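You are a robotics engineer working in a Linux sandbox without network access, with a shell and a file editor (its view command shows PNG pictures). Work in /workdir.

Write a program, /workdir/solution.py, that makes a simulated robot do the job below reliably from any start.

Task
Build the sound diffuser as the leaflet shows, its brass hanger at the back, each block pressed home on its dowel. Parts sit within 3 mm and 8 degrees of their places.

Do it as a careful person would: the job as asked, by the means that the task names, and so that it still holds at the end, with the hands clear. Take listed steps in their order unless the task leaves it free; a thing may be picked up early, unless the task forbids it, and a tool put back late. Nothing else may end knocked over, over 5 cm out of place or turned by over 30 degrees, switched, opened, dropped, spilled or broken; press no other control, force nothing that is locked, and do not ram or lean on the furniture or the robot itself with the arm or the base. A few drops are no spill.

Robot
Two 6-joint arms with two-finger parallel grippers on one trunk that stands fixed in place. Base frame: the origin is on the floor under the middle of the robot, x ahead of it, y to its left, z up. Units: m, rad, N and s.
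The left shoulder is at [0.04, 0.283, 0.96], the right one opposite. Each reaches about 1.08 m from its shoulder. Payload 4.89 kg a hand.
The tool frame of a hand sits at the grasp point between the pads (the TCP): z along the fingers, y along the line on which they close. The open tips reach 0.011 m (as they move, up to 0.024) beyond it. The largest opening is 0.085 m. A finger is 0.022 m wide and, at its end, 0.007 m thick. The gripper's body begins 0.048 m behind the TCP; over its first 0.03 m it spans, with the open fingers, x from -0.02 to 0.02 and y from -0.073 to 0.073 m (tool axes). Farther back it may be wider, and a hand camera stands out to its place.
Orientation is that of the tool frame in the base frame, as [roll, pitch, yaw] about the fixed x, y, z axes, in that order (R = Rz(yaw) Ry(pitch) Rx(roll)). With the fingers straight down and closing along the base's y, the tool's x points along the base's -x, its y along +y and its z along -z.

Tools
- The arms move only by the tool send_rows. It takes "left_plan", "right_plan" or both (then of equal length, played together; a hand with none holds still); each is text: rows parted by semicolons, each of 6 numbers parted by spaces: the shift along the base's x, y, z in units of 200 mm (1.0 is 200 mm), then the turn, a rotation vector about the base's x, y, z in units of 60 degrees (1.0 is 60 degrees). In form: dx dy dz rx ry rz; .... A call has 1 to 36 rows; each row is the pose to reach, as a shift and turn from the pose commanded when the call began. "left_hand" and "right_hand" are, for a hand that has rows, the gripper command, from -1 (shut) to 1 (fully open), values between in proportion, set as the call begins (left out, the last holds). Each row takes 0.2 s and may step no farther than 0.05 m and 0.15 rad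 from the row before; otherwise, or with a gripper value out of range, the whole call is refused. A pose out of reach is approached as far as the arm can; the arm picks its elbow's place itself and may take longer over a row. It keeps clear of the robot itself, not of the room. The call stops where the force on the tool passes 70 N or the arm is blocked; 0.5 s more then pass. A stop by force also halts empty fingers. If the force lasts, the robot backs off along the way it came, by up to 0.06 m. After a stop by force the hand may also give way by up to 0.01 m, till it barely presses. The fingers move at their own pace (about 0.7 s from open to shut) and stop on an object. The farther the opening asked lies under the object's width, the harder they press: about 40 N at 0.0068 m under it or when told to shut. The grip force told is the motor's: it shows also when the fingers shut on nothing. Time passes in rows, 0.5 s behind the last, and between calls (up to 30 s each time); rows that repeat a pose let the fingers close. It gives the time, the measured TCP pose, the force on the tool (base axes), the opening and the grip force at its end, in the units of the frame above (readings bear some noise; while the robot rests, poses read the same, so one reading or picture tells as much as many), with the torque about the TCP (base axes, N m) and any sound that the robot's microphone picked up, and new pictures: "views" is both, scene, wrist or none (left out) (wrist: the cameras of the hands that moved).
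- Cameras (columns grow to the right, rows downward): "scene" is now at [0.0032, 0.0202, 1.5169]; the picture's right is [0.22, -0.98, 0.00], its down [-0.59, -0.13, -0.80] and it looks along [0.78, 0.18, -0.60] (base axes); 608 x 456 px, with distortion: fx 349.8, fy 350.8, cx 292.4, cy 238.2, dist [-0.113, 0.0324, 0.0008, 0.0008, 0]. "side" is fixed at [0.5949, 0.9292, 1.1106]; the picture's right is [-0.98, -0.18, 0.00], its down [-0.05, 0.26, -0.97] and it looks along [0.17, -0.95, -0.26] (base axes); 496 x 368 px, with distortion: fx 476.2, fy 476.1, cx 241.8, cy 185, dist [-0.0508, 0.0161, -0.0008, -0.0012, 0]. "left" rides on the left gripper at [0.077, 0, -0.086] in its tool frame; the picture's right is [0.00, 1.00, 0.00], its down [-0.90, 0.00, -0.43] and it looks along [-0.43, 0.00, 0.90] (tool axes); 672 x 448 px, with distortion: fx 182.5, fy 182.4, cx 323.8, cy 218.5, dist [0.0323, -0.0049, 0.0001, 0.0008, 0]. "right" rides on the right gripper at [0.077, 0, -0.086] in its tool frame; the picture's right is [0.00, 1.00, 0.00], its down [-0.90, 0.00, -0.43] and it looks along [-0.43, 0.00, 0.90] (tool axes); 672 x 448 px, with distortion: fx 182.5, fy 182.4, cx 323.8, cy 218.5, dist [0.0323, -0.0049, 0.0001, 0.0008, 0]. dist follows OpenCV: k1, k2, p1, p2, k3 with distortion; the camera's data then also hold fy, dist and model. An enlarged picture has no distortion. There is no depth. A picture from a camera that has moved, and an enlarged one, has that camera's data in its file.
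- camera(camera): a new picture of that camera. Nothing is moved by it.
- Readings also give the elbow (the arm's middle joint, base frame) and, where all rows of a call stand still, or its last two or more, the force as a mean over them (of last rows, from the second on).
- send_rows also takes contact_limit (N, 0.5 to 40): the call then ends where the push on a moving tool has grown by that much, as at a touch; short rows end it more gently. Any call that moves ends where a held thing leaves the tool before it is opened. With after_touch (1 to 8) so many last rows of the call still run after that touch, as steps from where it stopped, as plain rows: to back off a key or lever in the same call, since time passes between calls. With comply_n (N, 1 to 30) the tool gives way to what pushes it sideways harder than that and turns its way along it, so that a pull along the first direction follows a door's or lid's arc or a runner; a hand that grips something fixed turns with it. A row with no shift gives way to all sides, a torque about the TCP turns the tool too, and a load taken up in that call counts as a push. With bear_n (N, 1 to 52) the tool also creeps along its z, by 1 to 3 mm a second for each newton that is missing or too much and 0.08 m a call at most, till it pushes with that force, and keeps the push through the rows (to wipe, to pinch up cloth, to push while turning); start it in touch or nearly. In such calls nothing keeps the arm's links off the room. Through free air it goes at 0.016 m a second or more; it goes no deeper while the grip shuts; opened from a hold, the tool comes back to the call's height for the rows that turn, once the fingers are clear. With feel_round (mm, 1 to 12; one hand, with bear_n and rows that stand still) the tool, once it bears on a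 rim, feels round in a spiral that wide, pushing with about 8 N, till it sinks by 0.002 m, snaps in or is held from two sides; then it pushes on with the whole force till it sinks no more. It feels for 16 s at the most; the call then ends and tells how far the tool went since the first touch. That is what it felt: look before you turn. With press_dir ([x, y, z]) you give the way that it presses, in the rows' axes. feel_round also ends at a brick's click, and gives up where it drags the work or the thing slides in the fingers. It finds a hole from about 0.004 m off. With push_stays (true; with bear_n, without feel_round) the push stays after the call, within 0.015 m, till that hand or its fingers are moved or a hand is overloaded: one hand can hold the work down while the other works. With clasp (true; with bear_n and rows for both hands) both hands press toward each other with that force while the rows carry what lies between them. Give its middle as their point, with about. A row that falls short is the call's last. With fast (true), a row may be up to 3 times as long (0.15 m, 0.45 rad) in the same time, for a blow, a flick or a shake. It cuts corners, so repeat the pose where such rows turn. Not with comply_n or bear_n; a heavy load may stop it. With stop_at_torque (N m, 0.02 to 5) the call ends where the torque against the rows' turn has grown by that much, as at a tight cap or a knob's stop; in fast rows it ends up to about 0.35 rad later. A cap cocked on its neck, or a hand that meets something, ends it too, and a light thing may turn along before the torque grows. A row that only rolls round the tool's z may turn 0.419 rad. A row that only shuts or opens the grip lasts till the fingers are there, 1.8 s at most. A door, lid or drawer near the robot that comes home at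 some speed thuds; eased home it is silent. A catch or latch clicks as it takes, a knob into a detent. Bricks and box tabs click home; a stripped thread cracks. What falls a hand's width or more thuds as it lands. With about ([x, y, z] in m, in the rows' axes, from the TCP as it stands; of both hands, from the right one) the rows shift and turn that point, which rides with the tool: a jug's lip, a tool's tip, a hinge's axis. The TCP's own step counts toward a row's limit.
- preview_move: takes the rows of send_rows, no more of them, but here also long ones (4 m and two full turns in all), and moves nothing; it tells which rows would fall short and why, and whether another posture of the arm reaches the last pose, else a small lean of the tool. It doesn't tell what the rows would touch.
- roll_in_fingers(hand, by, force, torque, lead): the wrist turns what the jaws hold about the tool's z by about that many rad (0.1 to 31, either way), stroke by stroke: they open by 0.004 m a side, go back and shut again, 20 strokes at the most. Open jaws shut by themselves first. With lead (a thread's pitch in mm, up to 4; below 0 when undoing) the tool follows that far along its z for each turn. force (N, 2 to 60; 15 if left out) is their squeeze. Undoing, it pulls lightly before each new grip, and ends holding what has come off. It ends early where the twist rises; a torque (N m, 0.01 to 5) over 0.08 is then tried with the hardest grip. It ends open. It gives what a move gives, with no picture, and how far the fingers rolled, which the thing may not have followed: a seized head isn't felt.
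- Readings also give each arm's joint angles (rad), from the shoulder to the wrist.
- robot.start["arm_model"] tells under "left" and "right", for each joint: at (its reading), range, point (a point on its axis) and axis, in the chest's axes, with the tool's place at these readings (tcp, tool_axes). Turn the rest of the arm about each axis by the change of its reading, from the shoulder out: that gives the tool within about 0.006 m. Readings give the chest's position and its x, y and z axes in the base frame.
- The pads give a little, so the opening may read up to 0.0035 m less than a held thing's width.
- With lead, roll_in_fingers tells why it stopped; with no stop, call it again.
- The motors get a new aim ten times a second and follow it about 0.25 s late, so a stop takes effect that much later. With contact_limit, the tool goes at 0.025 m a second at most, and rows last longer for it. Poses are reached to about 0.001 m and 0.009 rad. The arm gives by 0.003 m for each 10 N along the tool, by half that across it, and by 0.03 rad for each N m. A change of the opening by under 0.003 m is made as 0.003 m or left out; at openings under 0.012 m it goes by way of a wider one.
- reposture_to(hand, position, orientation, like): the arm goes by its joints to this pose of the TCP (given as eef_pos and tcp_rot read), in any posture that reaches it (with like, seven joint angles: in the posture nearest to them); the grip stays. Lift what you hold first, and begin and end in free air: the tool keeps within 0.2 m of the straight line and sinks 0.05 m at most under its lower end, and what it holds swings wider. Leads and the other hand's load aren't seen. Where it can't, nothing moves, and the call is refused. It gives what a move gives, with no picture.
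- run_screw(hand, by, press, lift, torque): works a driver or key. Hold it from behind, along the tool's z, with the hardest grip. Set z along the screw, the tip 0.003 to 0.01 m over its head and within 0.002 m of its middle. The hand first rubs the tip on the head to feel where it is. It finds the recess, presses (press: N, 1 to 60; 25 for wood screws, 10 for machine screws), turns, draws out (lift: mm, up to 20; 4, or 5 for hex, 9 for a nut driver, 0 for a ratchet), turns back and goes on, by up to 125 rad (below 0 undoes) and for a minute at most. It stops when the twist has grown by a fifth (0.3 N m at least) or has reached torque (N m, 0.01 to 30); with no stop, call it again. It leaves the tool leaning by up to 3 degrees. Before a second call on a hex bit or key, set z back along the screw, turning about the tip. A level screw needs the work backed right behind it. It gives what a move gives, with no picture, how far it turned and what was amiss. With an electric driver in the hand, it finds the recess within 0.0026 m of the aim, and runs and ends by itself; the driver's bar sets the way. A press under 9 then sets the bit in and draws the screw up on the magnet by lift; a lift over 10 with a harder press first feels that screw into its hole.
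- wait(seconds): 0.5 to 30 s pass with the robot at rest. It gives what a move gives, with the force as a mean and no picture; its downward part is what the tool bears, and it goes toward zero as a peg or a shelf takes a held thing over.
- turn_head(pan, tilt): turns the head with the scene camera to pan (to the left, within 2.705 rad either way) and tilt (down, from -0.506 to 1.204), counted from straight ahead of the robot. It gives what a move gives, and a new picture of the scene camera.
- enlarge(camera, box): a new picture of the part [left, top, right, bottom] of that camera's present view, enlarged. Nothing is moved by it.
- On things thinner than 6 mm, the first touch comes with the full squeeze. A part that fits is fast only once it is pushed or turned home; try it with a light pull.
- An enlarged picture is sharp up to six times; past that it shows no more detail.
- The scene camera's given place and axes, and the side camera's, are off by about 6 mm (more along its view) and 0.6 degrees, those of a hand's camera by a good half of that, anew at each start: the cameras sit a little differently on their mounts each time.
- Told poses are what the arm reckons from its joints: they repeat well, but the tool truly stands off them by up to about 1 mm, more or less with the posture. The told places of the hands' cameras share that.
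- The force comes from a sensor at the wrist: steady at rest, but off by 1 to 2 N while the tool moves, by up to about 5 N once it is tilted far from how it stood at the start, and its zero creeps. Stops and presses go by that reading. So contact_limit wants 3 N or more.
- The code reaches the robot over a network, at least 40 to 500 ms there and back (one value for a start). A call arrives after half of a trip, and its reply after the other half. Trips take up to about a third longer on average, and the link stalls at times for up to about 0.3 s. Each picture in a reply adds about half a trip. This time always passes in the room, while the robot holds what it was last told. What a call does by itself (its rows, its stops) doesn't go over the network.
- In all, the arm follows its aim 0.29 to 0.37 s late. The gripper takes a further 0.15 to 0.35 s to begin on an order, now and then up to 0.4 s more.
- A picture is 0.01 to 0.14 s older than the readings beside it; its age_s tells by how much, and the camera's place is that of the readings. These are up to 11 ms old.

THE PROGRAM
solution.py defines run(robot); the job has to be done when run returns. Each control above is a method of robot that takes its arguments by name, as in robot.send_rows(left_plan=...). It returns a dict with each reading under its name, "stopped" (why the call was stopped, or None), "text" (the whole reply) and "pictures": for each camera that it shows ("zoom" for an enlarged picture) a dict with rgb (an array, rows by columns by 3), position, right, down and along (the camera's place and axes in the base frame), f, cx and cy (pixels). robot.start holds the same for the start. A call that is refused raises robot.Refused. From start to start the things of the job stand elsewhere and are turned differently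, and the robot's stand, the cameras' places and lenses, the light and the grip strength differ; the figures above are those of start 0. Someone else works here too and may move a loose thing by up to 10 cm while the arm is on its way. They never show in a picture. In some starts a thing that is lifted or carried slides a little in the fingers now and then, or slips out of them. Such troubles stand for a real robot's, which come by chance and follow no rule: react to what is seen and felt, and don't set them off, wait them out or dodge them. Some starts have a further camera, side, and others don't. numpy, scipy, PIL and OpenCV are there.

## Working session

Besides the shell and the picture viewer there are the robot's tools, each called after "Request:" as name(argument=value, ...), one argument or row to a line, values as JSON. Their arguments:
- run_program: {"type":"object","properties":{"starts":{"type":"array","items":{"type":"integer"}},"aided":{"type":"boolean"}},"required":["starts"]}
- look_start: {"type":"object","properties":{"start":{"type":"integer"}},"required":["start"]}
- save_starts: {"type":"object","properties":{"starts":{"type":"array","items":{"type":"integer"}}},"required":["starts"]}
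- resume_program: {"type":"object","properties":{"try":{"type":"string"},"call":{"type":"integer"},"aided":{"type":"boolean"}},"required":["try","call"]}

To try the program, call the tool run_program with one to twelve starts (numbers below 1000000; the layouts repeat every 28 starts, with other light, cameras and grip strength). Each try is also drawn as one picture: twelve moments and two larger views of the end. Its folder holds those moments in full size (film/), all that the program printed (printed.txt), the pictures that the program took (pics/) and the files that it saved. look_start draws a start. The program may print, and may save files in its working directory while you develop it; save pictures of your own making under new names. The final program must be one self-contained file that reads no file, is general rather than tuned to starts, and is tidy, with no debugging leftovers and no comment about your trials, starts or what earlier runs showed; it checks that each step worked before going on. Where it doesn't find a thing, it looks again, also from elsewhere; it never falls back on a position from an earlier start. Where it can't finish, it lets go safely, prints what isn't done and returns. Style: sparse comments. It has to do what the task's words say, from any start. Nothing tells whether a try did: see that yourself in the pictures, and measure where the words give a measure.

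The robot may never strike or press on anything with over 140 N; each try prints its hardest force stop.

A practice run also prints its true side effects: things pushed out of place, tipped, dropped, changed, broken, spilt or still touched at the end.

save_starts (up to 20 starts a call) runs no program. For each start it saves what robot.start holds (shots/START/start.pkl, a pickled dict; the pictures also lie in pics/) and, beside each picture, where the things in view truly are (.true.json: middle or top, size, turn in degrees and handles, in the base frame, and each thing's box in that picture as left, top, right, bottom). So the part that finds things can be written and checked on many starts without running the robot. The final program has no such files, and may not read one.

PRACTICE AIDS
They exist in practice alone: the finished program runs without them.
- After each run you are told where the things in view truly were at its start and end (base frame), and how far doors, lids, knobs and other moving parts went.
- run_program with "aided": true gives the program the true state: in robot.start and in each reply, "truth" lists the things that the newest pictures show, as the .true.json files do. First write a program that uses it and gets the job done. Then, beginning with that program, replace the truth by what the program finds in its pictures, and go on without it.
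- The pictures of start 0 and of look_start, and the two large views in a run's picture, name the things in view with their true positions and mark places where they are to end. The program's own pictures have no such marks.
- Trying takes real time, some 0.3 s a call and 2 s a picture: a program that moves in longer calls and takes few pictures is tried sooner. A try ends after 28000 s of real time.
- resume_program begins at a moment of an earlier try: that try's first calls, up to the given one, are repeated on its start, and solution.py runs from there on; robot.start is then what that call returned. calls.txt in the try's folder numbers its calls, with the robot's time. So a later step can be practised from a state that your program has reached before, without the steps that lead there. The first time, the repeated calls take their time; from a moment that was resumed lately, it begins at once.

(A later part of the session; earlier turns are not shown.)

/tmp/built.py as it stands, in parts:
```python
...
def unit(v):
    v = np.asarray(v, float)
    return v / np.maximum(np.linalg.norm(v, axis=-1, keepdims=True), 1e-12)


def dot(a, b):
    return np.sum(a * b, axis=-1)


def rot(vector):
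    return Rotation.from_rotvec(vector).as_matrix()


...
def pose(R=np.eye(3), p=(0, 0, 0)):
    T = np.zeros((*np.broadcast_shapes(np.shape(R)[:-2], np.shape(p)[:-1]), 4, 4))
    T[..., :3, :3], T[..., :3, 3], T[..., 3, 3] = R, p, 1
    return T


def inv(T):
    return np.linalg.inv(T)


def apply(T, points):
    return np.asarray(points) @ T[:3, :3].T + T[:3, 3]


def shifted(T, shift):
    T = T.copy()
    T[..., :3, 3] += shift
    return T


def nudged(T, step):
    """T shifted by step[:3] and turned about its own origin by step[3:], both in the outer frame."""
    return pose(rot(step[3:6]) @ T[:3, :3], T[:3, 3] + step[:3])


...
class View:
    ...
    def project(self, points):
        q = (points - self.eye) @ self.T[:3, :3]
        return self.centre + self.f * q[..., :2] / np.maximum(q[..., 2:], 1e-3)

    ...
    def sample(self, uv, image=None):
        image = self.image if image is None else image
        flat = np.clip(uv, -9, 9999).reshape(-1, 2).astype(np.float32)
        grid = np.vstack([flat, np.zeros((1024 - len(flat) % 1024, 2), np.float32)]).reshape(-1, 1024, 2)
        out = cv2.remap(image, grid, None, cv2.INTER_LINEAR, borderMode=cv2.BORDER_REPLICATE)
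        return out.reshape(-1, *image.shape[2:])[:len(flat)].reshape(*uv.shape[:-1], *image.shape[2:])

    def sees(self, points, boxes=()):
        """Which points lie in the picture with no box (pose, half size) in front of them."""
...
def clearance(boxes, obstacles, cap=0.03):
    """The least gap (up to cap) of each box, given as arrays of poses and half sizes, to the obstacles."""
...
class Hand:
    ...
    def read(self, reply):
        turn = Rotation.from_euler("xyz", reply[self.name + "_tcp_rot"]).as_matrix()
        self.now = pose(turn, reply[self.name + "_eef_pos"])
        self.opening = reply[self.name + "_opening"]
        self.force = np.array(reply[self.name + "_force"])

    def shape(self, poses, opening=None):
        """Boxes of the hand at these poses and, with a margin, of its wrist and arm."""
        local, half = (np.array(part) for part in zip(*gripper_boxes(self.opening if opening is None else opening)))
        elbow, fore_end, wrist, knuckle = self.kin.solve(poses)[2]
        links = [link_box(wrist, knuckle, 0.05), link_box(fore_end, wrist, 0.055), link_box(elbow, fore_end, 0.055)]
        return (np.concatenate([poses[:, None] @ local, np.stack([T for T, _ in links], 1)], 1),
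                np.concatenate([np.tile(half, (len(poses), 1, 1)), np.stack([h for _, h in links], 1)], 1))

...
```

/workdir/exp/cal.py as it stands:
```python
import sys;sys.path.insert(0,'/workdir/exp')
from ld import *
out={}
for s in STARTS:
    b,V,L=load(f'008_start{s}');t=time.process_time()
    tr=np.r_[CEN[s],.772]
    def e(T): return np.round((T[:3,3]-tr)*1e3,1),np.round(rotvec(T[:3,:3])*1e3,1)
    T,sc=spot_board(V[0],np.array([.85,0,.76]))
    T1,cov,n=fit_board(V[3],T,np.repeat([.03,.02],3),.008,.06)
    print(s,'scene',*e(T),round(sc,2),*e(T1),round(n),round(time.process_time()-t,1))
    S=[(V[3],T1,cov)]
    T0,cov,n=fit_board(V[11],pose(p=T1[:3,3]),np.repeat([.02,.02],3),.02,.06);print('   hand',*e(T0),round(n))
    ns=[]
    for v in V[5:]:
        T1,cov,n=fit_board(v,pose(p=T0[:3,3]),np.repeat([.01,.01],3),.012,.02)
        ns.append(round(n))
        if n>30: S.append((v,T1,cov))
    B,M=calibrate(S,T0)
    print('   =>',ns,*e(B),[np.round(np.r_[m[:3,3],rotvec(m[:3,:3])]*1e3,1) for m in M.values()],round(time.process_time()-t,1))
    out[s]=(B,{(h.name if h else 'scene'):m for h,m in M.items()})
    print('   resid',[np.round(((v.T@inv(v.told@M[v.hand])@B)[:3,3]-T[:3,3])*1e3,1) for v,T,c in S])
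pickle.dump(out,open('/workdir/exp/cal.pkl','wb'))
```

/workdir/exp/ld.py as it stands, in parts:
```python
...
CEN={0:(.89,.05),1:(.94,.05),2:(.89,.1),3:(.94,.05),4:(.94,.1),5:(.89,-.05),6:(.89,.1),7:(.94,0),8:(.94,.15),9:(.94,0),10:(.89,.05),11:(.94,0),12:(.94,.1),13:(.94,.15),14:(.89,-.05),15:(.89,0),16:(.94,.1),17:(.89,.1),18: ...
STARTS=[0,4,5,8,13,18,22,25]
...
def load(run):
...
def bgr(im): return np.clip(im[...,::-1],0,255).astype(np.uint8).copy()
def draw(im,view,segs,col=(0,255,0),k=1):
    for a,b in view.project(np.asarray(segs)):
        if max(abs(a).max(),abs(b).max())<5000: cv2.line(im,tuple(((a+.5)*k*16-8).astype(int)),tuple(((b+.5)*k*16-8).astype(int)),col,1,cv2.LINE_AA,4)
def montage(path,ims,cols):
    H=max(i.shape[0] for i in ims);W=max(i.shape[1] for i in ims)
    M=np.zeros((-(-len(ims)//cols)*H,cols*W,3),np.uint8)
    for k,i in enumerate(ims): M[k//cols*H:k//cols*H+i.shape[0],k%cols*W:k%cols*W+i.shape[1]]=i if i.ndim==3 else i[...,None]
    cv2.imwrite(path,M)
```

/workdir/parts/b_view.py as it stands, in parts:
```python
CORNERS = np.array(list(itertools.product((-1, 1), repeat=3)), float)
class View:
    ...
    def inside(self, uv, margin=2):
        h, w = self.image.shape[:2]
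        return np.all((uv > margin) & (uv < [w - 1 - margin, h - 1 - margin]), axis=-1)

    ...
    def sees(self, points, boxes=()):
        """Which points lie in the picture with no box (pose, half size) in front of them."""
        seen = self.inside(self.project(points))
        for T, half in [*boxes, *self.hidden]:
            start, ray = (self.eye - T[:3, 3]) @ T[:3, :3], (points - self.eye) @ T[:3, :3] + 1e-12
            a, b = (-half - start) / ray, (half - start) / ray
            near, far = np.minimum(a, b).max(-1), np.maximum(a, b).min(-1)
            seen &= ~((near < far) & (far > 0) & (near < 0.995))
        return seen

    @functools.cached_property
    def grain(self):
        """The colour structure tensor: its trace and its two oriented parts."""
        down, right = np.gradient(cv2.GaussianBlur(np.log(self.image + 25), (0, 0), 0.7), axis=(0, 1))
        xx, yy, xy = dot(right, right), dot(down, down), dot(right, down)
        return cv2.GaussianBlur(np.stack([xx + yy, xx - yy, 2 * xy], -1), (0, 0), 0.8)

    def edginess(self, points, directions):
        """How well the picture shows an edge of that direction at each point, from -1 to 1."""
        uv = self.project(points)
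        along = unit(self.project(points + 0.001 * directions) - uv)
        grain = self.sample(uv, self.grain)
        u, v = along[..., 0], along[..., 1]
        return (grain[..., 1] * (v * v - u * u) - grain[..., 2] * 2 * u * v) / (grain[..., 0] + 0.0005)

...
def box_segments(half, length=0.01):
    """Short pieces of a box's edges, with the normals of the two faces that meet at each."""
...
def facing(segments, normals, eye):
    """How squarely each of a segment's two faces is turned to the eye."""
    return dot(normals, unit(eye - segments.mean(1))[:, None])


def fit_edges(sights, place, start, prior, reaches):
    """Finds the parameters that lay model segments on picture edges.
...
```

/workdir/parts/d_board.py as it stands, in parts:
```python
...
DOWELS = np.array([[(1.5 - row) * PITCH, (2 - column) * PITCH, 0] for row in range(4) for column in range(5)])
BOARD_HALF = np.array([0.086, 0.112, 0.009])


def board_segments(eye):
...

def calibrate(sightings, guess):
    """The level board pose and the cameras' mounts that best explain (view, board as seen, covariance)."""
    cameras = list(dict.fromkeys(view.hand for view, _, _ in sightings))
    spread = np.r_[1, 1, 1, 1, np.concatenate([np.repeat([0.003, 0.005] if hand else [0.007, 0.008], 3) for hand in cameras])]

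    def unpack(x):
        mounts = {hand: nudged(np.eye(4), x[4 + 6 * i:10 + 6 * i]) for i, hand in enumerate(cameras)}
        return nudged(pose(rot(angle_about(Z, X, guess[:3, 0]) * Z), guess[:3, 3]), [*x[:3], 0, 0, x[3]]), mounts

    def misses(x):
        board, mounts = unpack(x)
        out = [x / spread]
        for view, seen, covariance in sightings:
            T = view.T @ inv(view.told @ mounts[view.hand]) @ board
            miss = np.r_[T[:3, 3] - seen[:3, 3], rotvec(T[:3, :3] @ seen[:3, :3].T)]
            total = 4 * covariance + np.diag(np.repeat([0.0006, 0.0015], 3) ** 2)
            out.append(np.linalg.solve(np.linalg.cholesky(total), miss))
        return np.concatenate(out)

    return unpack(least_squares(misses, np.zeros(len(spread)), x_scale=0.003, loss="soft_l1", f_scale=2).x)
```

```bash
cd /workdir; python - <<'E'
s=open('parts/d_board.py').read()
s=s.replace('''def calibrate(sightings, guess):
    """The level board pose and the cameras' mounts that best explain (view, board as seen, covariance)."""''','''def calibrate(sightings, guess, felt=None):
    """The level board pose and the cameras' mounts that best explain the sightings and the felt height."""''')
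s=s.replace("        out = [x / spread]\n","        out = [x / spread, [] if felt is None else [(board[2, 3] - felt) / 0.0004]]\n")
open('parts/d_board.py','w').write(s)
E
sed -i 's/calibrate(S,T0)/calibrate(S,T0,.772)/' exp/cal.py; python exp/cal.py | grep -v resid | grep '=>' | cut -c1-230
cat >> exp/ld.py <<'E'
def loadcal(s):
    B,M=pickle.load(open('/workdir/exp/cal.pkl','rb'))[s]
    b,V,L=load(f'008_start{s}')
    for v in V: v.T=v.told@M[v.hand.name if v.hand else 'scene']
    return b,V,L,B
E
cat > /tmp/t.py <<'E'
sys_path=__import__('sys').path.insert(0,'/workdir/exp')
from ld import *
import matplotlib
E
python /tmp/t.py; cat > /tmp/t.py <<'E'
sys_path=__import__('sys').path.insert(0,'/workdir/exp')
from ld import *
D={}
for s in STARTS:
    b,V,L,B=loadcal(s)
    tr=L[0][2]['truth']
    boxes=[(pose(rot(np.radians(t['yaw'])*Z),t['centre']),np.array(t['size'])/2) if t['tilt']==0 else (pose(p=t['centre']),np.array([1,1,0])*t['size'][2]/2+[.005,.005,.022]) for t in tr]
    for v in V[2:]:
        for i,t in enumerate(tr):
            if t['tilt']: continue
            T,h=boxes[i]
            for n in (Z,X,-X,Y,-Y):
                p=apply(T,n*h)[None]
                if dot(T[:3,:3]@n,unit(v.eye-p[0]))>.3 and v.sees(p,boxes[:i]+boxes[i+1:])[0]:
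                    D.setdefault(t['size'][2],[]).append(v.sample(v.project(p))[0])
        for name,P in (('mat',[[-.12,0,-.018],[.07,-.3,-.018],[.05,.2,-.018]]),('table',[[-.27,0,-.027],[-.1,-.42,-.027],[-.22,.4,-.027],[.12,-.3,-.027]]),('board',[[0,.02,0],[-.04,-.06,0],[-.086,0,-.009]])):
            p=apply(B,np.array(P));ok=v.sees(p,boxes)
            D.setdefault(name,[]).extend(v.sample(v.project(p))[ok])
im=np.full((900,1500,3),255,np.uint8)
cols={.03:(0,0,255),.05:(0,200,255),.07:(160,160,0),.09:(0,0,0),'mat':(255,0,255),'table':(0,200,0),'board':(255,0,0)}
for k,c in D.items():
    c=np.log(np.array(c)+8)
    rg,gb,l=c[:,0]-c[:,1],c[:,1]-c[:,2],c.mean(1)
    print(k,len(c),*[np.round(np.percentile(x,[3,25,50,75,97]),2) for x in (rg,gb,l)])
    for a,b_,ll in zip(rg,gb,l):
        cv2.circle(im,(int(700+a*450),int(330-b_*350)),2,cols[k],-1)
        cv2.circle(im,(int(700+a*450),int(900-(ll-2.3)*130)),2,cols[k],-1)
cv2.imwrite('pics/m.png',im)
E
python /tmp/t.py
```

```text
   => [101, 110, 0, 0, 0, 18, 145, 143, 0, 0] [-0.8  0.1  0.3] [0.  0.  0.2] [array([-0.3, -2.1, -5. , -0.2,  4.8, -7.2]), array([-0.7, -1. ,  0.8,  1.3, -2.7, -6.9]), array([-1.9,  1.4,  4.8, -5.3,  9. ,  6.8])] 4.6
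   => [109, 110, 0, 0, 0, 26, 137, 145, 0, 0] [-0.3 -0.3  0. ] [0.  0.  2.1] [array([  7.5,   1.3,  -4. , -12.3,  -7.2,   5.1]), array([ 0.6,  2.9,  3.8,  2.4, -4.5, -9.1]), array([ 1.4,  0.8, -2.2, -2.1,  0.8, -4.7])] 4.1
   => [101, 108, 0, 0, 27, 0, 153, 153, 0, 0] [-0.   0.4 -0.1] [0.  0.  2.8] [array([ 7.2,  4.3, -1.2, -9.1, -5.9, -9.8]), array([ 0. , -2.6,  0.4,  0.2,  5. ,  0.6]), array([ 2.2, -1.5,  3.8,  1.5,  4.6,  3. ])] 4.3
   => [110, 78, 31, 0, 63, 0, 174, 119, 31, 0] [-0.6 -1.  -0. ] [ 0.   0.  -2.5] [array([ 1.1, -4.8, 16.4, -8.4, -5.9, -3.7]), array([-2.1,  0.5, -0.7, -0.7,  0.1,  3.9]), array([-3.3,  1.2, -9.5,  7.8,  1.2,  1.5])] 4.5
   => [109, 68, 30, 0, 58, 0, 163, 91, 31, 0] [-0.7  0.2 -0.1] [0.  0.  6.5] [array([  2.1,   9.4, -12.1,  22.6,   4.6,  -9.1]), array([ 1.8,  0.2, -7.3, -1.4, -4.6, -5.6]), array([-2.2,  1.4,  0.2, -1.1,  2. , -5.1])] 4.5
   => [99, 116, 0, 0, 0, 26, 145, 154, 0, 0] [-1.4  0.7 -0.1] [0.  0.  2.7] [array([ -6.1,  -2.5,  -7. ,  -3.2,  -3.9, -14.7]), array([ 0.7,  2.6,  0.6,  0.2, -6.2, -2. ]), array([-0.8,  3. , -1.9,  0.9,  7.3,  1.4])] 4.2
   => [102, 103, 0, 0, 0, 20, 151, 143, 0, 0] [-0.7  0.2  0. ] [ 0.   0.  -0.5] [array([ -2.8,  -1. ,  -8.2, -12.9,  -3. ,   1. ]), array([ 1.6,  4.6,  0.1, -1. , -4.8,  6.9]), array([-2. ,  0.3,  4.9,  3.2,  0.6,  0.6])] 4.1
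   => [110, 85, 27, 0, 56, 0, 163, 124, 31, 0] [ 0.  -0.3 -0.2] [ 0.   0.  -0.5] [array([-0.5,  3.3,  3.1,  4.4, -6.3,  6.8]), array([ 0.8, -0.5,  1.5, -7.7, -0.6, -1.1]), array([ 3.6,  0.2, -8. , -3. ,  1.5,  4.9])] 4.7
0.09 206 [0.19 0.3  0.36 0.43 0.57] [-0.01  0.11  0.2   0.29  0.43] [2.82 3.23 3.63 4.02 4.57]
0.07 175 [-0.97 -0.85 -0.78 -0.67 -0.54] [-0.09 -0.02  0.01  0.04  0.12] [3.48 3.92 4.19 4.35 4.55]
mat 62 [0.02 0.06 0.09 0.13 0.25] [-0.09 -0.03 -0.    0.05  0.14] [3.97 4.23 4.32 4.43 4.62]
table 76 [0.24 0.27 0.29 0.31 0.38] [0.31 0.4  0.44 0.47 0.53] [4.61 4.72 4.8  4.86 5.18]
board 119 [0.23 0.31 0.36 0.4  0.48] [0.4  0.49 0.52 0.57 0.65] [4.15 4.43 4.61 4.74 4.89]
0.03 287 [0.85 0.95 1.   1.07 1.2 ] [0.04 0.17 0.23 0.33 0.43] [3.31 3.77 4.15 4.34 4.52]
0.05 151 [0.15 0.21 0.24 0.28 0.34] [0.21 0.31 0.37 0.42 0.48] [3.73 4.57 4.84 5.01 5.22]Traceback (most recent call last):
  File "/tmp/t.py", line 3, in <module>
    import matplotlib
ModuleNotFoundError: No module named 'matplotlib'
```

View /workdir/pics/m.png

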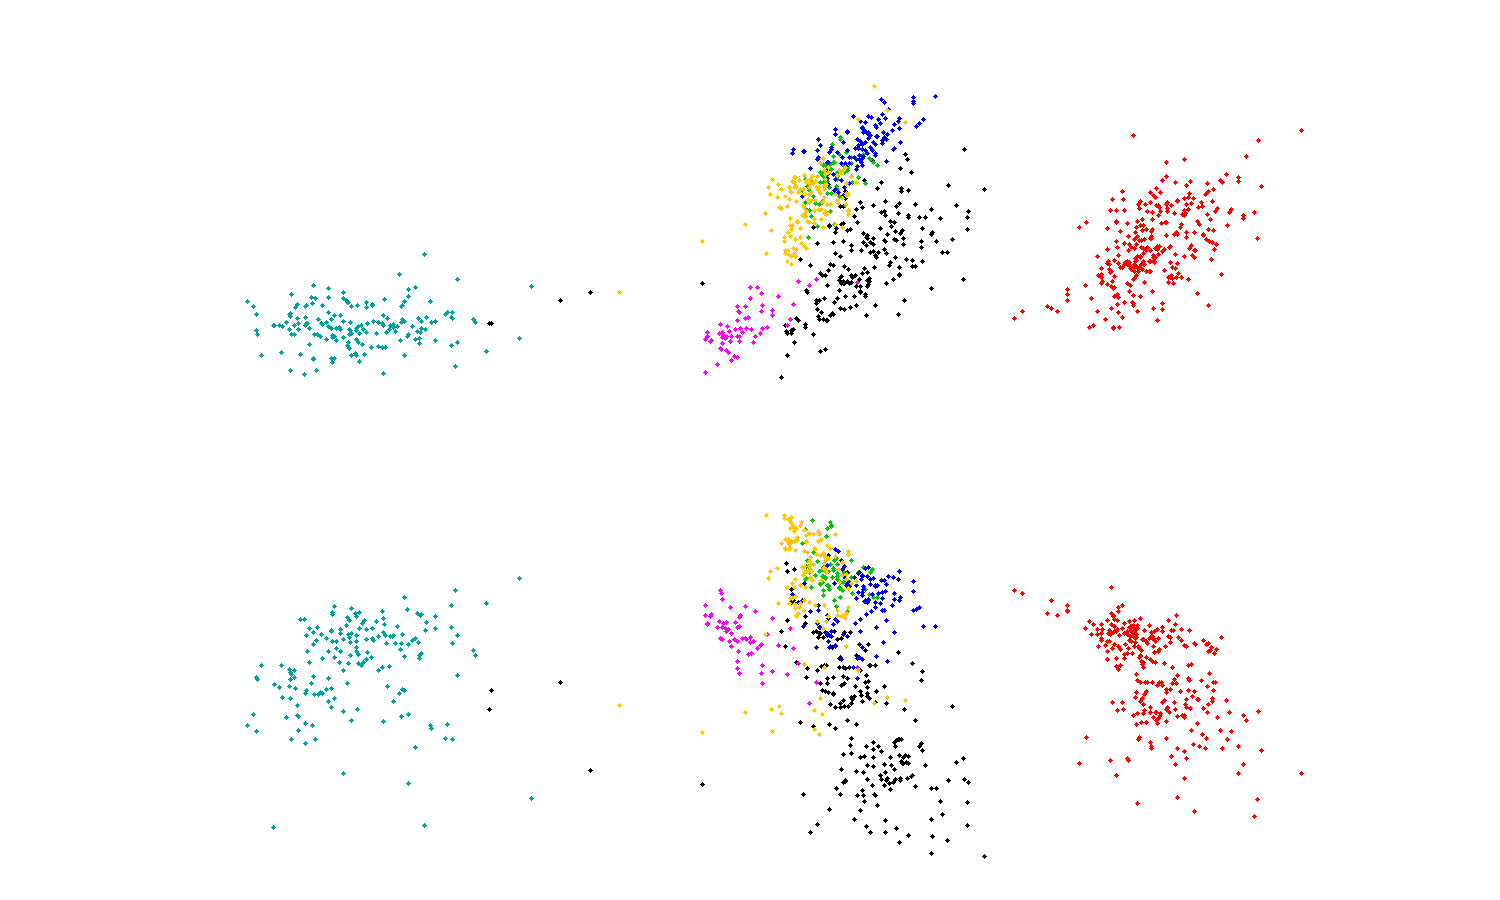

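```bash
cd /workdir; python - <<'E'
s=open('parts/b_view.py').read()
a=s.index("        seen = self.inside(self.project(points))");b=s.index("    @functools.cached_property\n    def grain")
s=s[:a]+'''        seen = self.inside(self.project(points)).ravel()
        rays = (points - self.eye).reshape(-1, 3)
        directions = unit(rays)
        for T, half in [*boxes, *self.hidden]:
            offset = T[:3, 3] - self.eye
            close = seen & (directions @ offset * np.abs(directions @ offset) > offset @ offset - half @ half)
            if close.any():
                start, ray = -offset @ T[:3, :3], rays[close] @ T[:3, :3] + 1e-12
                a, b = (-half - start) / ray, (half - start) / ray
                near, far = np.minimum(a, b).max(-1), np.maximum(a, b).min(-1)
                seen[close] = ~((near < far) & (far > 0) & (near < 0.995))
        return seen.reshape(points.shape[:-1])

    @functools.cached_property
    def tint(self):
        """How much each pixel looks like each kind of block."""
        r, g, b = np.moveaxis(np.log(cv2.GaussianBlur(self.image, (0, 0), 1) + 8), -1, 0)
        red, yellow = r - g, g - b

        def over(value, limit, soft=0.08):
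            return np.clip((value - limit) / soft + 0.5, 0, 1)

        return np.stack([over(red, 0.66, 0.15),
                         over(red, 0.07) * over(0.5, red) * over(yellow, 0.14) * over(yellow, red - 0.06),
                         over(-0.25, red, 0.15),
                         over(red, 0.13) * over(0.72, red, 0.15) * over(red, yellow - 0.02) * over(4.9, g, 0.3)], -1)

    @functools.cached_property
    def strokes(self):
        """Straight edges beside a block's colour: the rays to their ends, and the colours."""
        detector = cv2.createLineSegmentDetector(cv2.LSD_REFINE_STD, 0.8, 0.7, 1.2)
        found = [detector.detect(np.uint8(np.clip(np.log(self.image[..., c] / 25 + 1) * 105, 0, 255)))[0] for c in (0, 2)]
        ends = np.concatenate([f for f in found if f is not None] + [np.zeros((0, 1, 4))]).reshape(-1, 2, 2)
        ends = ends[np.linalg.norm(ends[:, 1] - ends[:, 0], axis=1) > 14]
        twin = np.linalg.norm(ends.mean(1)[:, None] - ends.mean(1), axis=-1) < 2
        ends = ends[~np.tril(twin, -1).any(1)]
        normal = unit(ends[:, 1] - ends[:, 0]) @ [[0, 3], [-3, 0]]
        along = np.einsum("sk,nkd->nsd", [[0.75, 0.25], [0.5, 0.5], [0.25, 0.75]], ends)
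        tints = np.maximum(*(self.sample(along + side * normal[:, None], self.tint).mean(1) for side in (1, -1))) > 0.5
        rays = np.concatenate([(ends - self.centre) / self.f, np.ones((len(ends), 2, 1))], -1)
        return rays[tints.any(1)], tints[tints.any(1)]

'''+s[b:]
open('parts/b_view.py','w').write(s)
s=open('parts/d_board.py').read()
s=s.replace('''    spread = np.r_[1, 1, 1, 1, np.concatenate([np.repeat([0.003, 0.005] if hand else [0.007, 0.008], 3) for hand in cameras])]
''','''    spread = np.r_[1, 1, 1, 1, np.outer([1 if hand else 2 for hand in cameras], MOUNT_SPREAD).ravel()]
''')
s=s.replace("BOARD_HALF = np.array([0.086, 0.112, 0.009])\n","BOARD_HALF = np.array([0.086, 0.112, 0.009])\nMOUNT_SPREAD = [0.0025, 0.0025, 0.005, 0.005, 0.005, 0.005]\n")
open('parts/d_board.py','w').write(s)
E
cat > parts/e_blocks.py <<'E'


NAMES = ("red", "natural", "teal", "brown")
WIDTH = 0.038
HALVES = np.array([[WIDTH, WIDTH, length] for length in (0.03, 0.05, 0.07, 0.09)]) / 2
OUTLINES = [box_segments(half) for half in HALVES]
EDGES, EDGE_FACES = box_segments(np.ones(3), 0.6)
FACE_NORMALS = np.repeat(np.vstack([np.eye(3), -np.eye(3)]), 4, axis=0)
FACE_POINTS = np.array([n + 0.6 * c * (n == 0) for n in FACE_NORMALS[::4] for c in CORNERS if c @ n > 0])
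FLIP = pose(rot(np.pi * X))


class Block:
    """A block's z axis runs from its hole to its blind end."""

    def __init__(self, kind, T):
        self.kind, self.T, self.half = kind, T, HALVES[kind]
        self.certainty = 0.0
        self.slot = None

    @property
    def box(self):
        return self.T, self.half

    @property
    def place(self):
        return self.T[:3, 3]

    def corners(self, margin=0.0):
        return apply(self.T, CORNERS * (self.half + margin))


def outline(view, kind, T, boxes):
    """The pieces of a block's edges that the view sees, in the block's frame and in the room."""
    segments, normals = OUTLINES[kind]
    local = segments[facing(segments, normals, apply(inv(T), view.eye)).max(1) > 0.12]
    local = local[view.sees(apply(T, local.mean(1)), boxes)]
    return view, local, apply(T, local)


def evidence(views, T, kinds, boxes=()):
    """For many block poses: the share of edges seen, the share of the right colour, and how much shows."""
    R, half = T[:, :3, :3], HALVES[kinds][:, None]
    sums = np.zeros((4, len(T)))
    for view in views:
        at = np.nonzero(view.inside(view.project(T[:, :3, 3]), -80))[0]
        eye = (view.eye - T[at, None, :3, 3]) @ R[at]
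        for row, points, normals in ((0, EDGES.mean(1), EDGE_FACES), (2, FACE_POINTS, FACE_NORMALS[:, None])):
            points = points * half[at]
            i, j = np.nonzero(dot(normals, unit(eye - points)[:, :, None]).max(-1) > 0.15)
            world = dot(R[at[i]], points[i, j, None]) + T[at[i], :3, 3]
            seen = view.sees(world, boxes)
            i, j, world = at[i[seen]], j[seen], world[seen]
            if row == 0:
                value = view.edginess(world, dot(R[i], unit(EDGES[j, 1] - EDGES[j, 0])[:, None]))
            else:
                value = view.sample(view.project(world), view.tint)[np.arange(len(i)), kinds[i]]
            sums[row:row + 2] += np.bincount(i, value, len(T)), np.bincount(i, minlength=len(T))
    return sums[0] / (sums[1] + 4), sums[2] / (sums[3] + 1), sums[1]


def space_lines(views, floor, boxes):
    """Straight edges that two views agree on and the others don't speak against, with their colours."""
    lines, tints = [np.zeros((0, 2, 3))], [np.zeros((0, 4), bool)]
    for a, b in itertools.combinations(views, 2):
        base = b.eye - a.eye
        if np.linalg.norm(base) < 0.04:
            continue
        rays_a, rays_b = (v.strokes[0] @ v.T[:3, :3].T for v in (a, b))
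        planes_a, planes_b = (unit(np.cross(rays[:, 0], rays[:, 1])) for rays in (rays_a, rays_b))
        i, j = np.nonzero((a.strokes[1] @ b.strokes[1].T) & (np.abs(planes_a @ planes_b.T) < 0.985))
        depth = (planes_b[j] @ base)[:, None] / (dot(rays_a[i], planes_b[j, None]) + 1e-12)
        ends = a.eye + depth[..., None] * rays_a[i]
        keep = np.all((depth > 0.03) & (ends[..., 2] > floor - 0.004) & (ends[..., 2] < floor + 0.16), axis=1)
        i, j, ends = i[keep], j[keep], ends[keep]
        depth = -(planes_a[i] @ base)[:, None] / (dot(rays_b[j], planes_a[i, None]) + 1e-12)
        along, length = unit(ends[:, 1] - ends[:, 0]), np.linalg.norm(ends[:, 1] - ends[:, 0], axis=1)
        other = np.sort(dot(b.eye + depth[..., None] * rays_b[j] - ends[:, :1], along[:, None]), axis=1)
        low, high = np.maximum(other[:, 0], 0), np.minimum(other[:, 1], length)
        whole = np.maximum(other[:, 1], length) - np.minimum(other[:, 0], 0)
        keep = (high - low > 0.014) & (high - low > 0.55 * whole) & (whole < 0.1) & (depth.min(1) > 0.03)
        lines.append((ends[:, :1] + np.stack([low, high], 1)[..., None] * along[:, None])[keep])
        tints.append((a.strokes[1][i] & b.strokes[1][j])[keep])
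    lines, tints = np.concatenate(lines), np.concatenate(tints)
    points = np.einsum("sk,nkd->nsd", [[0.8, 0.2], [0.5, 0.5], [0.2, 0.8]], lines)
    along, support = unit(lines[:, 1] - lines[:, 0]), np.zeros(len(lines))
    for view in views:
        support += ((view.edginess(points, along[:, None]) - 0.3) * view.sees(points, boxes)).mean(1)
    support *= np.sqrt(np.linalg.norm(lines[:, 1] - lines[:, 0], axis=1))
    order = np.argsort(-support)[:np.sum(support > 0)]
    key = np.round(np.hstack([lines.mean(1) / 0.004, np.abs(along) * 4, tints]))[order]
    order = order[np.sort(np.unique(key, axis=0, return_index=True)[1])][:2500]
    return lines[order], tints[order]


def guess_blocks(lines, tints, floor):
    """Every block pose that has two of the lines as edges at one corner."""
    along, middle = unit(lines[:, 1] - lines[:, 0]), lines.mean(1)
    i, j = np.nonzero(np.triu((np.abs(along @ along.T) < 0.12) & (tints @ tints.T)))
    offset, third = middle[j] - middle[i], unit(np.cross(along[i], along[j]))
    to_a, to_b = -dot(offset, along[i]), dot(offset, along[j])
    halves = np.linalg.norm(lines[:, 1] - lines[:, 0], axis=1) / 2
    spans = np.stack([np.abs(to_a) + halves[i], np.abs(to_b) + halves[j], 0 * to_a], 1)
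    keep = ((np.abs(dot(offset, third)) < 0.003) & (np.abs(to_a) > halves[i] - 0.003) & (np.abs(to_b) > halves[j] - 0.003)
            & (spans.max(1) < 0.095))
    a, b = along[i] * np.sign(to_a)[:, None], along[j] * np.sign(to_b)[:, None]
    corner = (middle[i] + middle[j] - np.abs(to_a)[:, None] * a - np.abs(to_b)[:, None] * b) / 2
    plus, minus = unit(a + b), unit(a - b)
    poses, kinds = [], []
    for kind, long, side in itertools.product(range(4), range(3), (1, -1)):
        size = 2 * np.roll(HALVES[kind], long + 1)
        at = keep & tints[i, kind] & tints[j, kind] & np.all(spans < size + 0.004, axis=1)
        axes = np.stack([unit(plus[at] + minus[at]), unit(plus[at] - minus[at]), side * third[at]], 1)
        centre = corner[at] + size / 2 @ axes
        z, x = axes[:, long], axes[:, long - 1]
        lowest = centre[:, 2] - np.abs(axes[..., 2]) @ size / 2
        poses.append(pose(np.stack([x, np.cross(z, x), z], -1), centre)[(lowest > floor - 0.005) & (lowest < floor + 0.125)])
        kinds.append(np.full(len(poses[-1]), kind))
    poses, kinds = np.concatenate(poses), np.concatenate(kinds)
    key = np.round(np.column_stack([kinds, poses[:, :3, 3] / 0.003, np.abs(poses[:, :3, 2]) * 8]))
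    first = np.unique(key, axis=0, return_index=True)[1]
    return poses[first], kinds[first]


def fit_block(views, kind, T, boxes, prior=(0.003, 0.003, 0.003, 0.06, 0.06, 0.06), reaches=(0.003, 0.002, 0.0012)):
    views = [view for view in views if view.inside(view.project(T[:3, 3]), -80)]
    x, _, share = fit_edges(lambda x: [outline(view, kind, nudged(T, x), boxes) for view in views],
                            lambda x, view, points: view.project(apply(nudged(T, x), points)),
                            np.zeros(6), prior, reaches)
    return nudged(T, x), share


def find_blocks(views, floor, solids, known, wanted):
    """Up to the wanted number of each kind of block, apart from the solids and the known blocks."""
    found, wanted = [], list(wanted)
    boxes = solids + [block.box for block in known]
    poses, kinds = guess_blocks(*space_lines(views, floor, boxes), floor)
    for bar in (0.6, 0.5, 0.42):
        keep = (clearance((poses, HALVES[kinds]), boxes) > -0.005) & (np.take(wanted, kinds) > 0)
        poses, kinds = poses[keep], kinds[keep]
        edges, colour, count = evidence(views, poses, kinds, boxes)
        merit = edges * colour * count / (count + 15)
        for i in np.argsort(-merit)[:np.sum(merit > 0.6 * bar)]:
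            kind = kinds[i]
            if wanted[kind] and clearance((poses[i:i + 1], HALVES[kind]), boxes)[0] > -0.005:
                T = fit_block(views, kind, poses[i], boxes)[0]
                edge, tint, shown = (part[0] for part in evidence(views, T[None], kinds[i:i + 1], boxes))
                if edge * tint * shown / (shown + 15) > bar:
                    found.append(Block(kind, T))
                    boxes = boxes + [found[-1].box]
                    wanted[kind] -= 1
    return found
E
cat > exp/det.py <<'E'
import sys;sys.path.insert(0,'/workdir/exp')
from ld import *
out={}
for s in [int(a) for a in sys.argv[1:]] or STARTS:
    b,V,L,B=loadcal(s);t=time.process_time()
    views=V[2:]
    solids=[(shifted(B,-.009*Z),BOARD_HALF)]
    fl=B[2,3]-.027
    ln,ti=space_lines(views,fl,solids);t1=time.process_time()-t
    P,K=guess_blocks(ln,ti,fl);t2=time.process_time()-t
    t=time.process_time()
    F=find_blocks(views,fl,solids,[],[5]*4)
    print(s,'strokes',sum(len(v.strokes[0]) for v in views),'lines',len(ln),'hyp',len(P),'t',round(t1,1),round(t2,1),round(time.process_time()-t,1),'found',np.bincount([f.kind for f in F]))
    err=[]
    for tr in L[0][2]['truth']:
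        f=min(F,key=lambda f:np.linalg.norm(f.place-tr['centre']))
        err.append((f.place-tr['centre'])*1e3)
        if np.linalg.norm(err[-1])>2.5 or abs(f.half[2]*2-tr['size'][2])>.001: print('   off',tr['centre'],tr['size'][2],f.kind,np.round(err[-1],1))
    ev=[np.array(evidence(views,f.T[None],np.array([f.kind]),solids+[g.box for g in F if g is not f]))[:,0] for f in F]
    print('   err mean',np.round(np.mean(err,0),1),'sd',np.round(np.std(err,0),1),'min ev',np.round(np.min(ev,0),2),'worst merits',np.round(np.sort([e[0]*e[1]*e[2]/(e[2]+15) for e in ev])[:4],2))
    out[s]=[(f.kind,f.T) for f in F]
if len(sys.argv)==1: pickle.dump(out,open('/workdir/exp/det.pkl','wb'))
E
python exp/cal.py >/dev/null; python exp/det.py
```

```text
0 strokes 4248 lines 2500 hyp 6570 t 2.1 2.7 4.0 found [5 5 5 5]
   err mean [-0.3  0.4  0.4] sd [0.4 1.  0.6] min ev [ 0.7  0.9 77. ] worst merits [0.57 0.59 0.62 0.63]
4 strokes 4170 lines 2500 hyp 6420 t 2.3 3.1 4.0 found [5 5 5 5]
   err mean [-0.1 -0.4  0.1] sd [0.7 0.2 0.5] min ev [ 0.79  0.9  66.  ] worst merits [0.64 0.64 0.67 0.68]
5 strokes 4105 lines 2500 hyp 5087 t 2.0 2.7 3.5 found [5 5 5 5]
   err mean [ 0.5 -0.1 -0.5] sd [0.4 0.9 0.5] min ev [ 0.77  0.85 81.  ] worst merits [0.57 0.66 0.67 0.68]
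8 strokes 4036 lines 2500 hyp 5774 t 2.3 2.8 3.9 found [5 5 5 5]
   err mean [-0.6 -0.3  0.2] sd [0.5 0.6 0.8] min ev [ 0.64  0.8  70.  ] worst merits [0.48 0.53 0.63 0.65]
13 strokes 4564 lines 2500 hyp 5349 t 2.3 2.9 4.3 found [5 5 5 5]
   off [0.703, 0.454, 0.76] 0.03 0 [-3.5  0.9 -1.6]
   off [0.861, 0.365, 0.773] 0.07 2 [-1.5  0.4 -2.5]
   err mean [-0.7 -0.3 -0.4] sd [1.3 0.7 1.1] min ev [ 0.75  0.75 60.  ] worst merits [0.54 0.56 0.58 0.58]
18 strokes 4050 lines 2500 hyp 5914 t 1.5 2.2 3.7 found [5 5 5 5]
   err mean [-1.2  0.3  0.1] sd [0.3 0.5 0.4] min ev [ 0.75  0.88 65.  ] worst merits [0.58 0.64 0.65 0.67]
22 strokes 4005 lines 2500 hyp 5852 t 1.8 2.4 3.6 found [5 5 5 5]
   err mean [-0.6  0.4 -0.1] sd [0.4 0.5 0.3] min ev [ 0.74  0.9  85.  ] worst merits [0.63 0.65 0.66 0.68]
25 strokes 4207 lines 2500 hyp 4955 t 2.3 3.1 3.6 found [5 5 5 5]
   err mean [ 0.2 -0.3 -0.1] sd [0.3 0.7 0.5] min ev [ 0.81  0.77 67.  ] worst merits [0.55 0.62 0.64 0.66]
```

```bash
cd /workdir
cat > /tmp/t.py <<'E'
sys_path=__import__('sys').path.insert(0,'/workdir/exp')
from ld import *
det=pickle.load(open('exp/det.pkl','rb'))
ims=[]
for s in STARTS:
    b,V,L,B=loadcal(s);views=V[2:];solids=[(shifted(B,-.009*Z),BOARD_HALF)];fl=B[2,3]-.027
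    F=[Block(*d) for d in det[s]]
    boxes=solids+[f.box for f in F]
    P,K=guess_blocks(*space_lines(views,fl,boxes),fl)
    keep=clearance((P,HALVES[K]),boxes)>-.005;P,K=P[keep],K[keep]
    e,c,n=evidence(views,P,K,boxes);m=e*c*n/(n+15);i=np.argsort(-m)[:3]
    print(s,len(P),[(K[j],np.round(P[j,:3,3]-B[:3,3],3),round(e[j],2),round(c[j],2),n[j],round(m[j],2)) for j in i[:2]])
    for name,vs in (('3 poses',V[2:9]+V[11:13]),('2 poses',V[2:7]+V[11:13]),('1 pose',V[2:5]+V[11:13])):
        F2=find_blocks(vs,fl,solids,[],[5]*4)
        print('    ',name,len(F2),'wrong',sum(min(np.linalg.norm(f.place-g.place) for g in F)>.004 for f in F2),end='')
    print()
    if s in (5,8):
        for v in (V[2],V[3],V[4]):
            im=bgr(v.image*1.2)
            for f in F: draw(im,v,outline(v,f.kind,f.T,[g.box for g in F if g is not f])[2])
            ims.append(im)
montage('pics/m.png',ims,3)
E
python /tmp/t.py
```

```text
0 3087 [(np.int64(1), array([-0.068, -0.091,  0.024]), np.float64(0.35), np.float64(0.96), np.float64(111.0), np.float64(0.29)), (np.int64(1), array([-0.066, -0.092,  0.024]), np.float64(0.33), np.float64(0.96), np.float64(106.0), np.float64(0.27))]
     3 poses 20 wrong 0     2 poses 17 wrong 2     1 pose 11 wrong 4
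4 3068 [(np.int64(1), array([-0.238, -0.132,  0.085]), np.float64(0.42), np.float64(0.96), np.float64(63.0), np.float64(0.33)), (np.int64(1), array([-0.217, -0.137,  0.058]), np.float64(0.37), np.float64(0.96), np.float64(79.0), np.float64(0.29))]
     3 poses 20 wrong 0     2 poses 19 wrong 0     1 pose 13 wrong 1
5 2085 [(np.int64(1), array([-0.201, -0.15 ,  0.034]), np.float64(0.41), np.float64(0.85), np.float64(102.0), np.float64(0.3)), (np.int64(1), array([-0.236, -0.138,  0.038]), np.float64(0.37), np.float64(0.96), np.float64(76.0), np.float64(0.3))]
     3 poses 20 wrong 0     2 poses 19 wrong 0     1 pose 14 wrong 0
8 2795 [(np.int64(1), array([-0.24 , -0.141,  0.086]), np.float64(0.41), np.float64(0.96), np.float64(71.0), np.float64(0.32)), (np.int64(0), array([-0.166,  0.058,  0.028]), np.float64(0.42), np.float64(0.71), np.float64(110.0), np.float64(0.26))]
     3 poses 19 wrong 0     2 poses 15 wrong 0     1 pose 10 wrong 0
13 2548 [(np.int64(1), array([-0.239, -0.14 ,  0.085]), np.float64(0.5), np.float64(0.95), np.float64(56.0), np.float64(0.38)), (np.int64(1), array([-0.24 , -0.14 ,  0.084]), np.float64(0.49), np.float64(0.95), np.float64(56.0), np.float64(0.37))]
     3 poses 19 wrong 0     2 poses 16 wrong 0     1 pose 11 wrong 0
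18 2577 [(np.int64(3), array([ 0.21 , -0.098,  0.019]), np.float64(0.59), np.float64(0.8), np.float64(24.0), np.float64(0.29)), (np.int64(3), array([ 0.207, -0.099,  0.021]), np.float64(0.57), np.float64(0.79), np.float64(24.0), np.float64(0.28))]
     3 poses 20 wrong 0     2 poses 18 wrong 0     1 pose 15 wrong 0
22 2145 [(np.int64(1), array([-0.035,  0.391, -0.007]), np.float64(0.37), np.float64(0.95), np.float64(59.0), np.float64(0.28)), (np.int64(1), array([-0.035,  0.391, -0.007]), np.float64(0.37), np.float64(0.95), np.float64(59.0), np.float64(0.28))]
     3 poses 19 wrong 0     2 poses 18 wrong 0     1 pose 13 wrong 2
25 2419 [(np.int64(1), array([-0.268, -0.104, -0.005]), np.float64(0.42), np.float64(0.96), np.float64(72.0), np.float64(0.33)), (np.int64(1), array([-0.268, -0.104, -0.005]), np.float64(0.4), np.float64(0.96), np.float64(72.0), np.float64(0.32))]
     3 poses 20 wrong 0     2 poses 15 wrong 1     1 pose 13 wrong 1
```

View /workdir/pics/m.png

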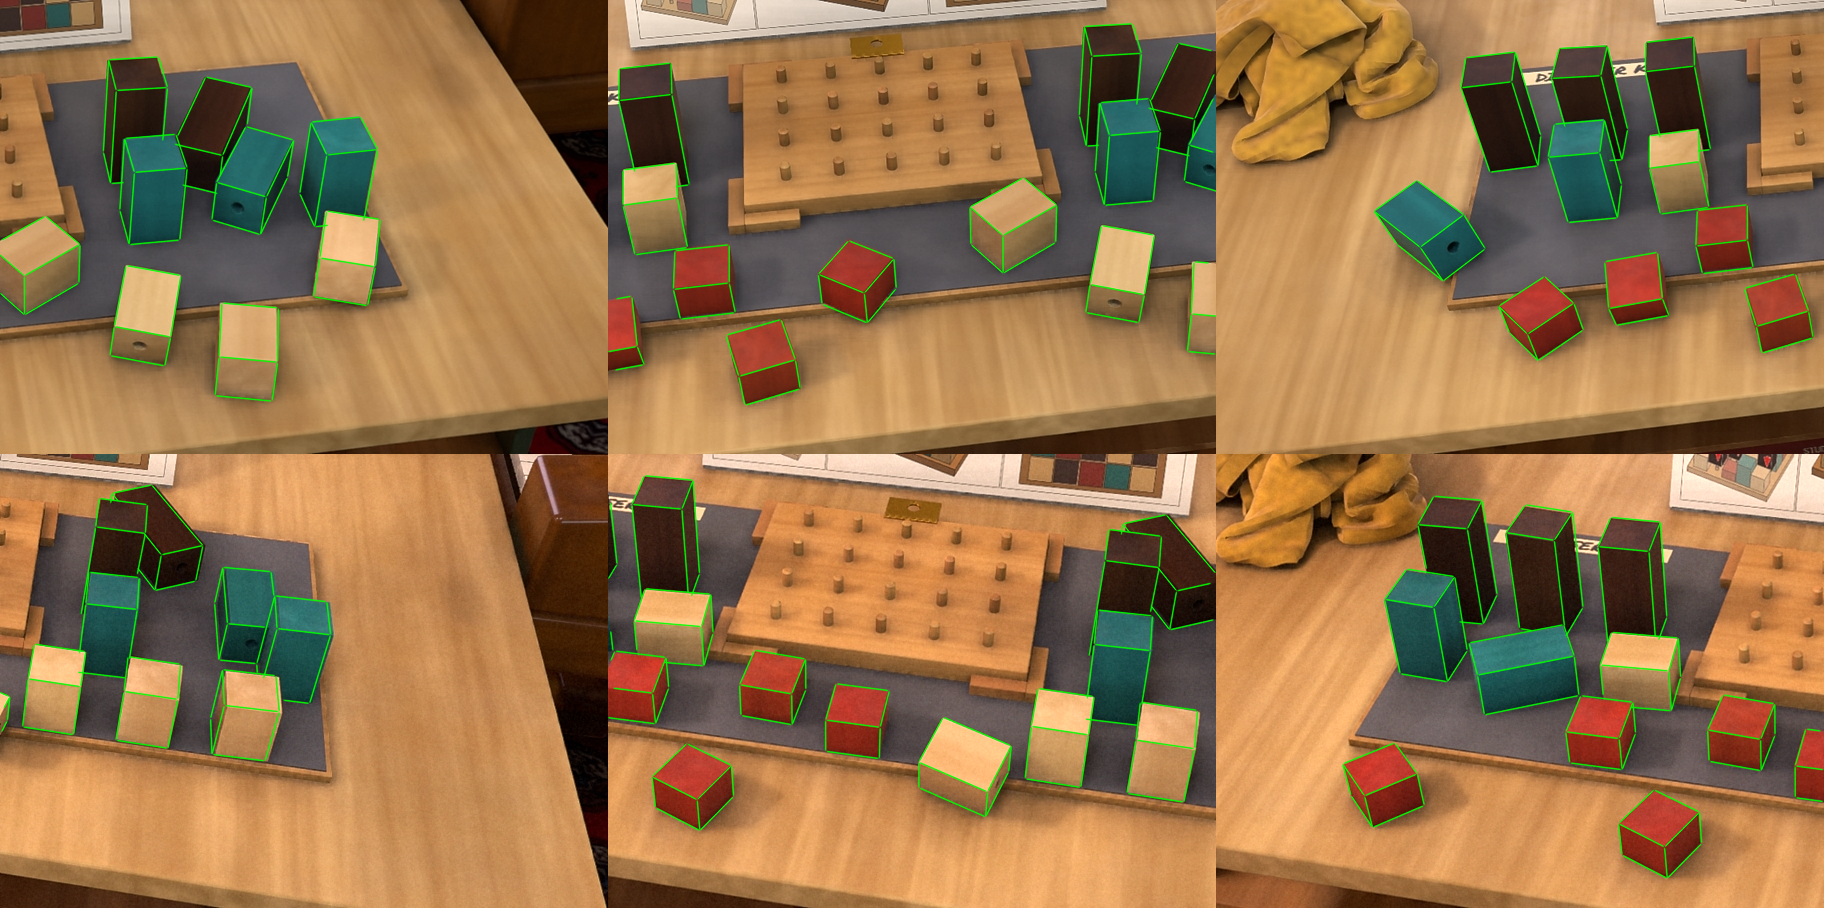

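```bash
cd /workdir; cat > /tmp/t.py <<'E'
sys_path=__import__('sys').path.insert(0,'/workdir/exp')
from ld import *
det=pickle.load(open('exp/det.pkl','rb'))
g=np.stack(np.meshgrid(*[np.linspace(-.011,.011,23)]*2),-1);r=np.linalg.norm(g,axis=-1)
rows=[];tiles=[]
for s in STARTS:
    b,V,L,B=loadcal(s);views=V[2:];solids=[(shifted(B,-.009*Z),BOARD_HALF)]
    F=[Block(*d) for d in det[s]]
    for f in F:
        boxes=solids+[o.box for o in F if o is not f]
        res=[]
        for e in (-1,1):
            P=apply(f.T,np.concatenate([g,np.full((23,23,1),e*f.half[2])],-1));o=[]
            for v in views:
                c=dot(e*f.T[:3,2],unit(v.eye-P[11,11]))
                if c>.2 and v.sees(P[::2,::2],boxes)[r[::2,::2]<.011].all():
                    p=cv2.GaussianBlur(v.sample(v.project(P)).mean(-1),(0,0),1)
                    ring=p[(r>.0075)&(r<.011)];m=np.median(ring)
                    inner=np.percentile(p[r<.005],20)
                    o.append((round(float((np.percentile(ring,20)-inner)/(m+8)),2),round(float(c),2),int(m)))
                    if f.kind==3 and abs(f.T[2,2])<.7: 
                        t=cv2.resize(np.uint8(np.clip(v.sample(v.project(P)).mean(-1)*128/m,0,255)),(69,69));cv2.putText(t,f'{o[-1][0]}',(2,12),0,.4,255);cv2.putText(t,f'{int(m)} {o[-1][1]}',(2,66),0,.35,255);tiles.append(t)
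            res.append(o)
        if abs(f.T[2,2])<.7: print(s,f.kind,[[x[0] for x in o] for o in res])
        else: rows+=[x[0] for o in res for x in o]
print('standing tops',np.percentile(rows,[0,50,99,100]))
montage('pics/m.png',tiles,20)
E
python /tmp/t.py
```

```text
0 1 [[-0.06], [-0.04, -0.04]]
0 2 [[0.12, 0.07, 0.03], []]
0 1 [[-0.05, 0.01], [0.21, 0.28]]
0 2 [[-0.09], []]
0 3 [[0.16, 0.17, 0.38], []]
0 1 [[0.46], [-0.02]]
4 2 [[-0.04], []]
4 1 [[-0.1, -0.04], [0.48]]
4 2 [[], [0.02]]
4 3 [[0.32, 0.17, 0.42], []]
4 3 [[0.35], []]
4 3 [[-0.07], []]
4 3 [[], []]
5 1 [[-0.04, -0.06], [0.29]]
5 2 [[0.58, 0.24], []]
5 2 [[], [0.37, 0.19, 0.11]]
5 1 [[-0.06], [0.53]]
5 1 [[-0.08], [0.26, 0.28, 0.12]]
5 1 [[0.38, 0.3], [0.01]]
5 3 [[0.03, -0.08], []]
8 1 [[], [-0.02, 0.08]]
8 2 [[-0.03, -0.03], []]
8 1 [[0.51], [-0.04, -0.04]]
8 2 [[], [0.27, -0.18, 0.17]]
8 3 [[], [0.28, 0.3, 0.2, 0.3, 0.16]]
13 1 [[0.39, 0.28], [-0.05, -0.04]]
13 2 [[-0.04], [0.17]]
13 2 [[0.0], [0.41, 0.34]]
13 2 [[], [-0.03, -0.02]]
13 3 [[], [-0.01, -0.04]]
13 1 [[-0.1], [0.3]]
13 2 [[], [-0.13, -0.21]]
13 1 [[0.37], [-0.17]]
13 2 [[], [-0.06, -0.02]]
13 3 [[-0.09, -0.07, -0.09], []]
13 3 [[0.31, 0.28, 0.13, -0.01, 0.24], []]
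18 2 [[-0.07], [0.18, 0.23]]
18 2 [[-0.07], [0.58]]
18 1 [[0.17, 0.18, 0.5], [-0.09, -0.12]]
18 2 [[], [0.02, 0.06]]
18 3 [[], [0.25, 0.29, -0.08, 0.02]]
18 3 [[-0.09, -0.09, -0.09], []]
18 3 [[0.27], []]
18 1 [[-0.1, -0.1], [0.47]]
22 2 [[0.63, 0.42, 0.29], []]
22 2 [[0.3], [-0.05, -0.05]]
22 2 [[0.5, 0.28], []]
22 1 [[0.41], [-0.09, -0.07, -0.08]]
22 1 [[-0.08], [0.17, 0.05]]
22 3 [[0.29, 0.06, 0.18], []]
22 1 [[-0.03], []]
22 3 [[-0.02], []]
25 1 [[0.22, 0.32, 0.18], [-0.06]]
25 3 [[], [0.46, 0.22, 0.46, 0.42]]
25 1 [[-0.11, -0.13], [0.54]]
25 1 [[0.27, 0.42], [-0.01]]
25 2 [[0.44], [-0.12]]
25 3 [[-0.04, -0.09, 0.2], []]
standing tops [-0.1  -0.01  0.02  0.03]
```

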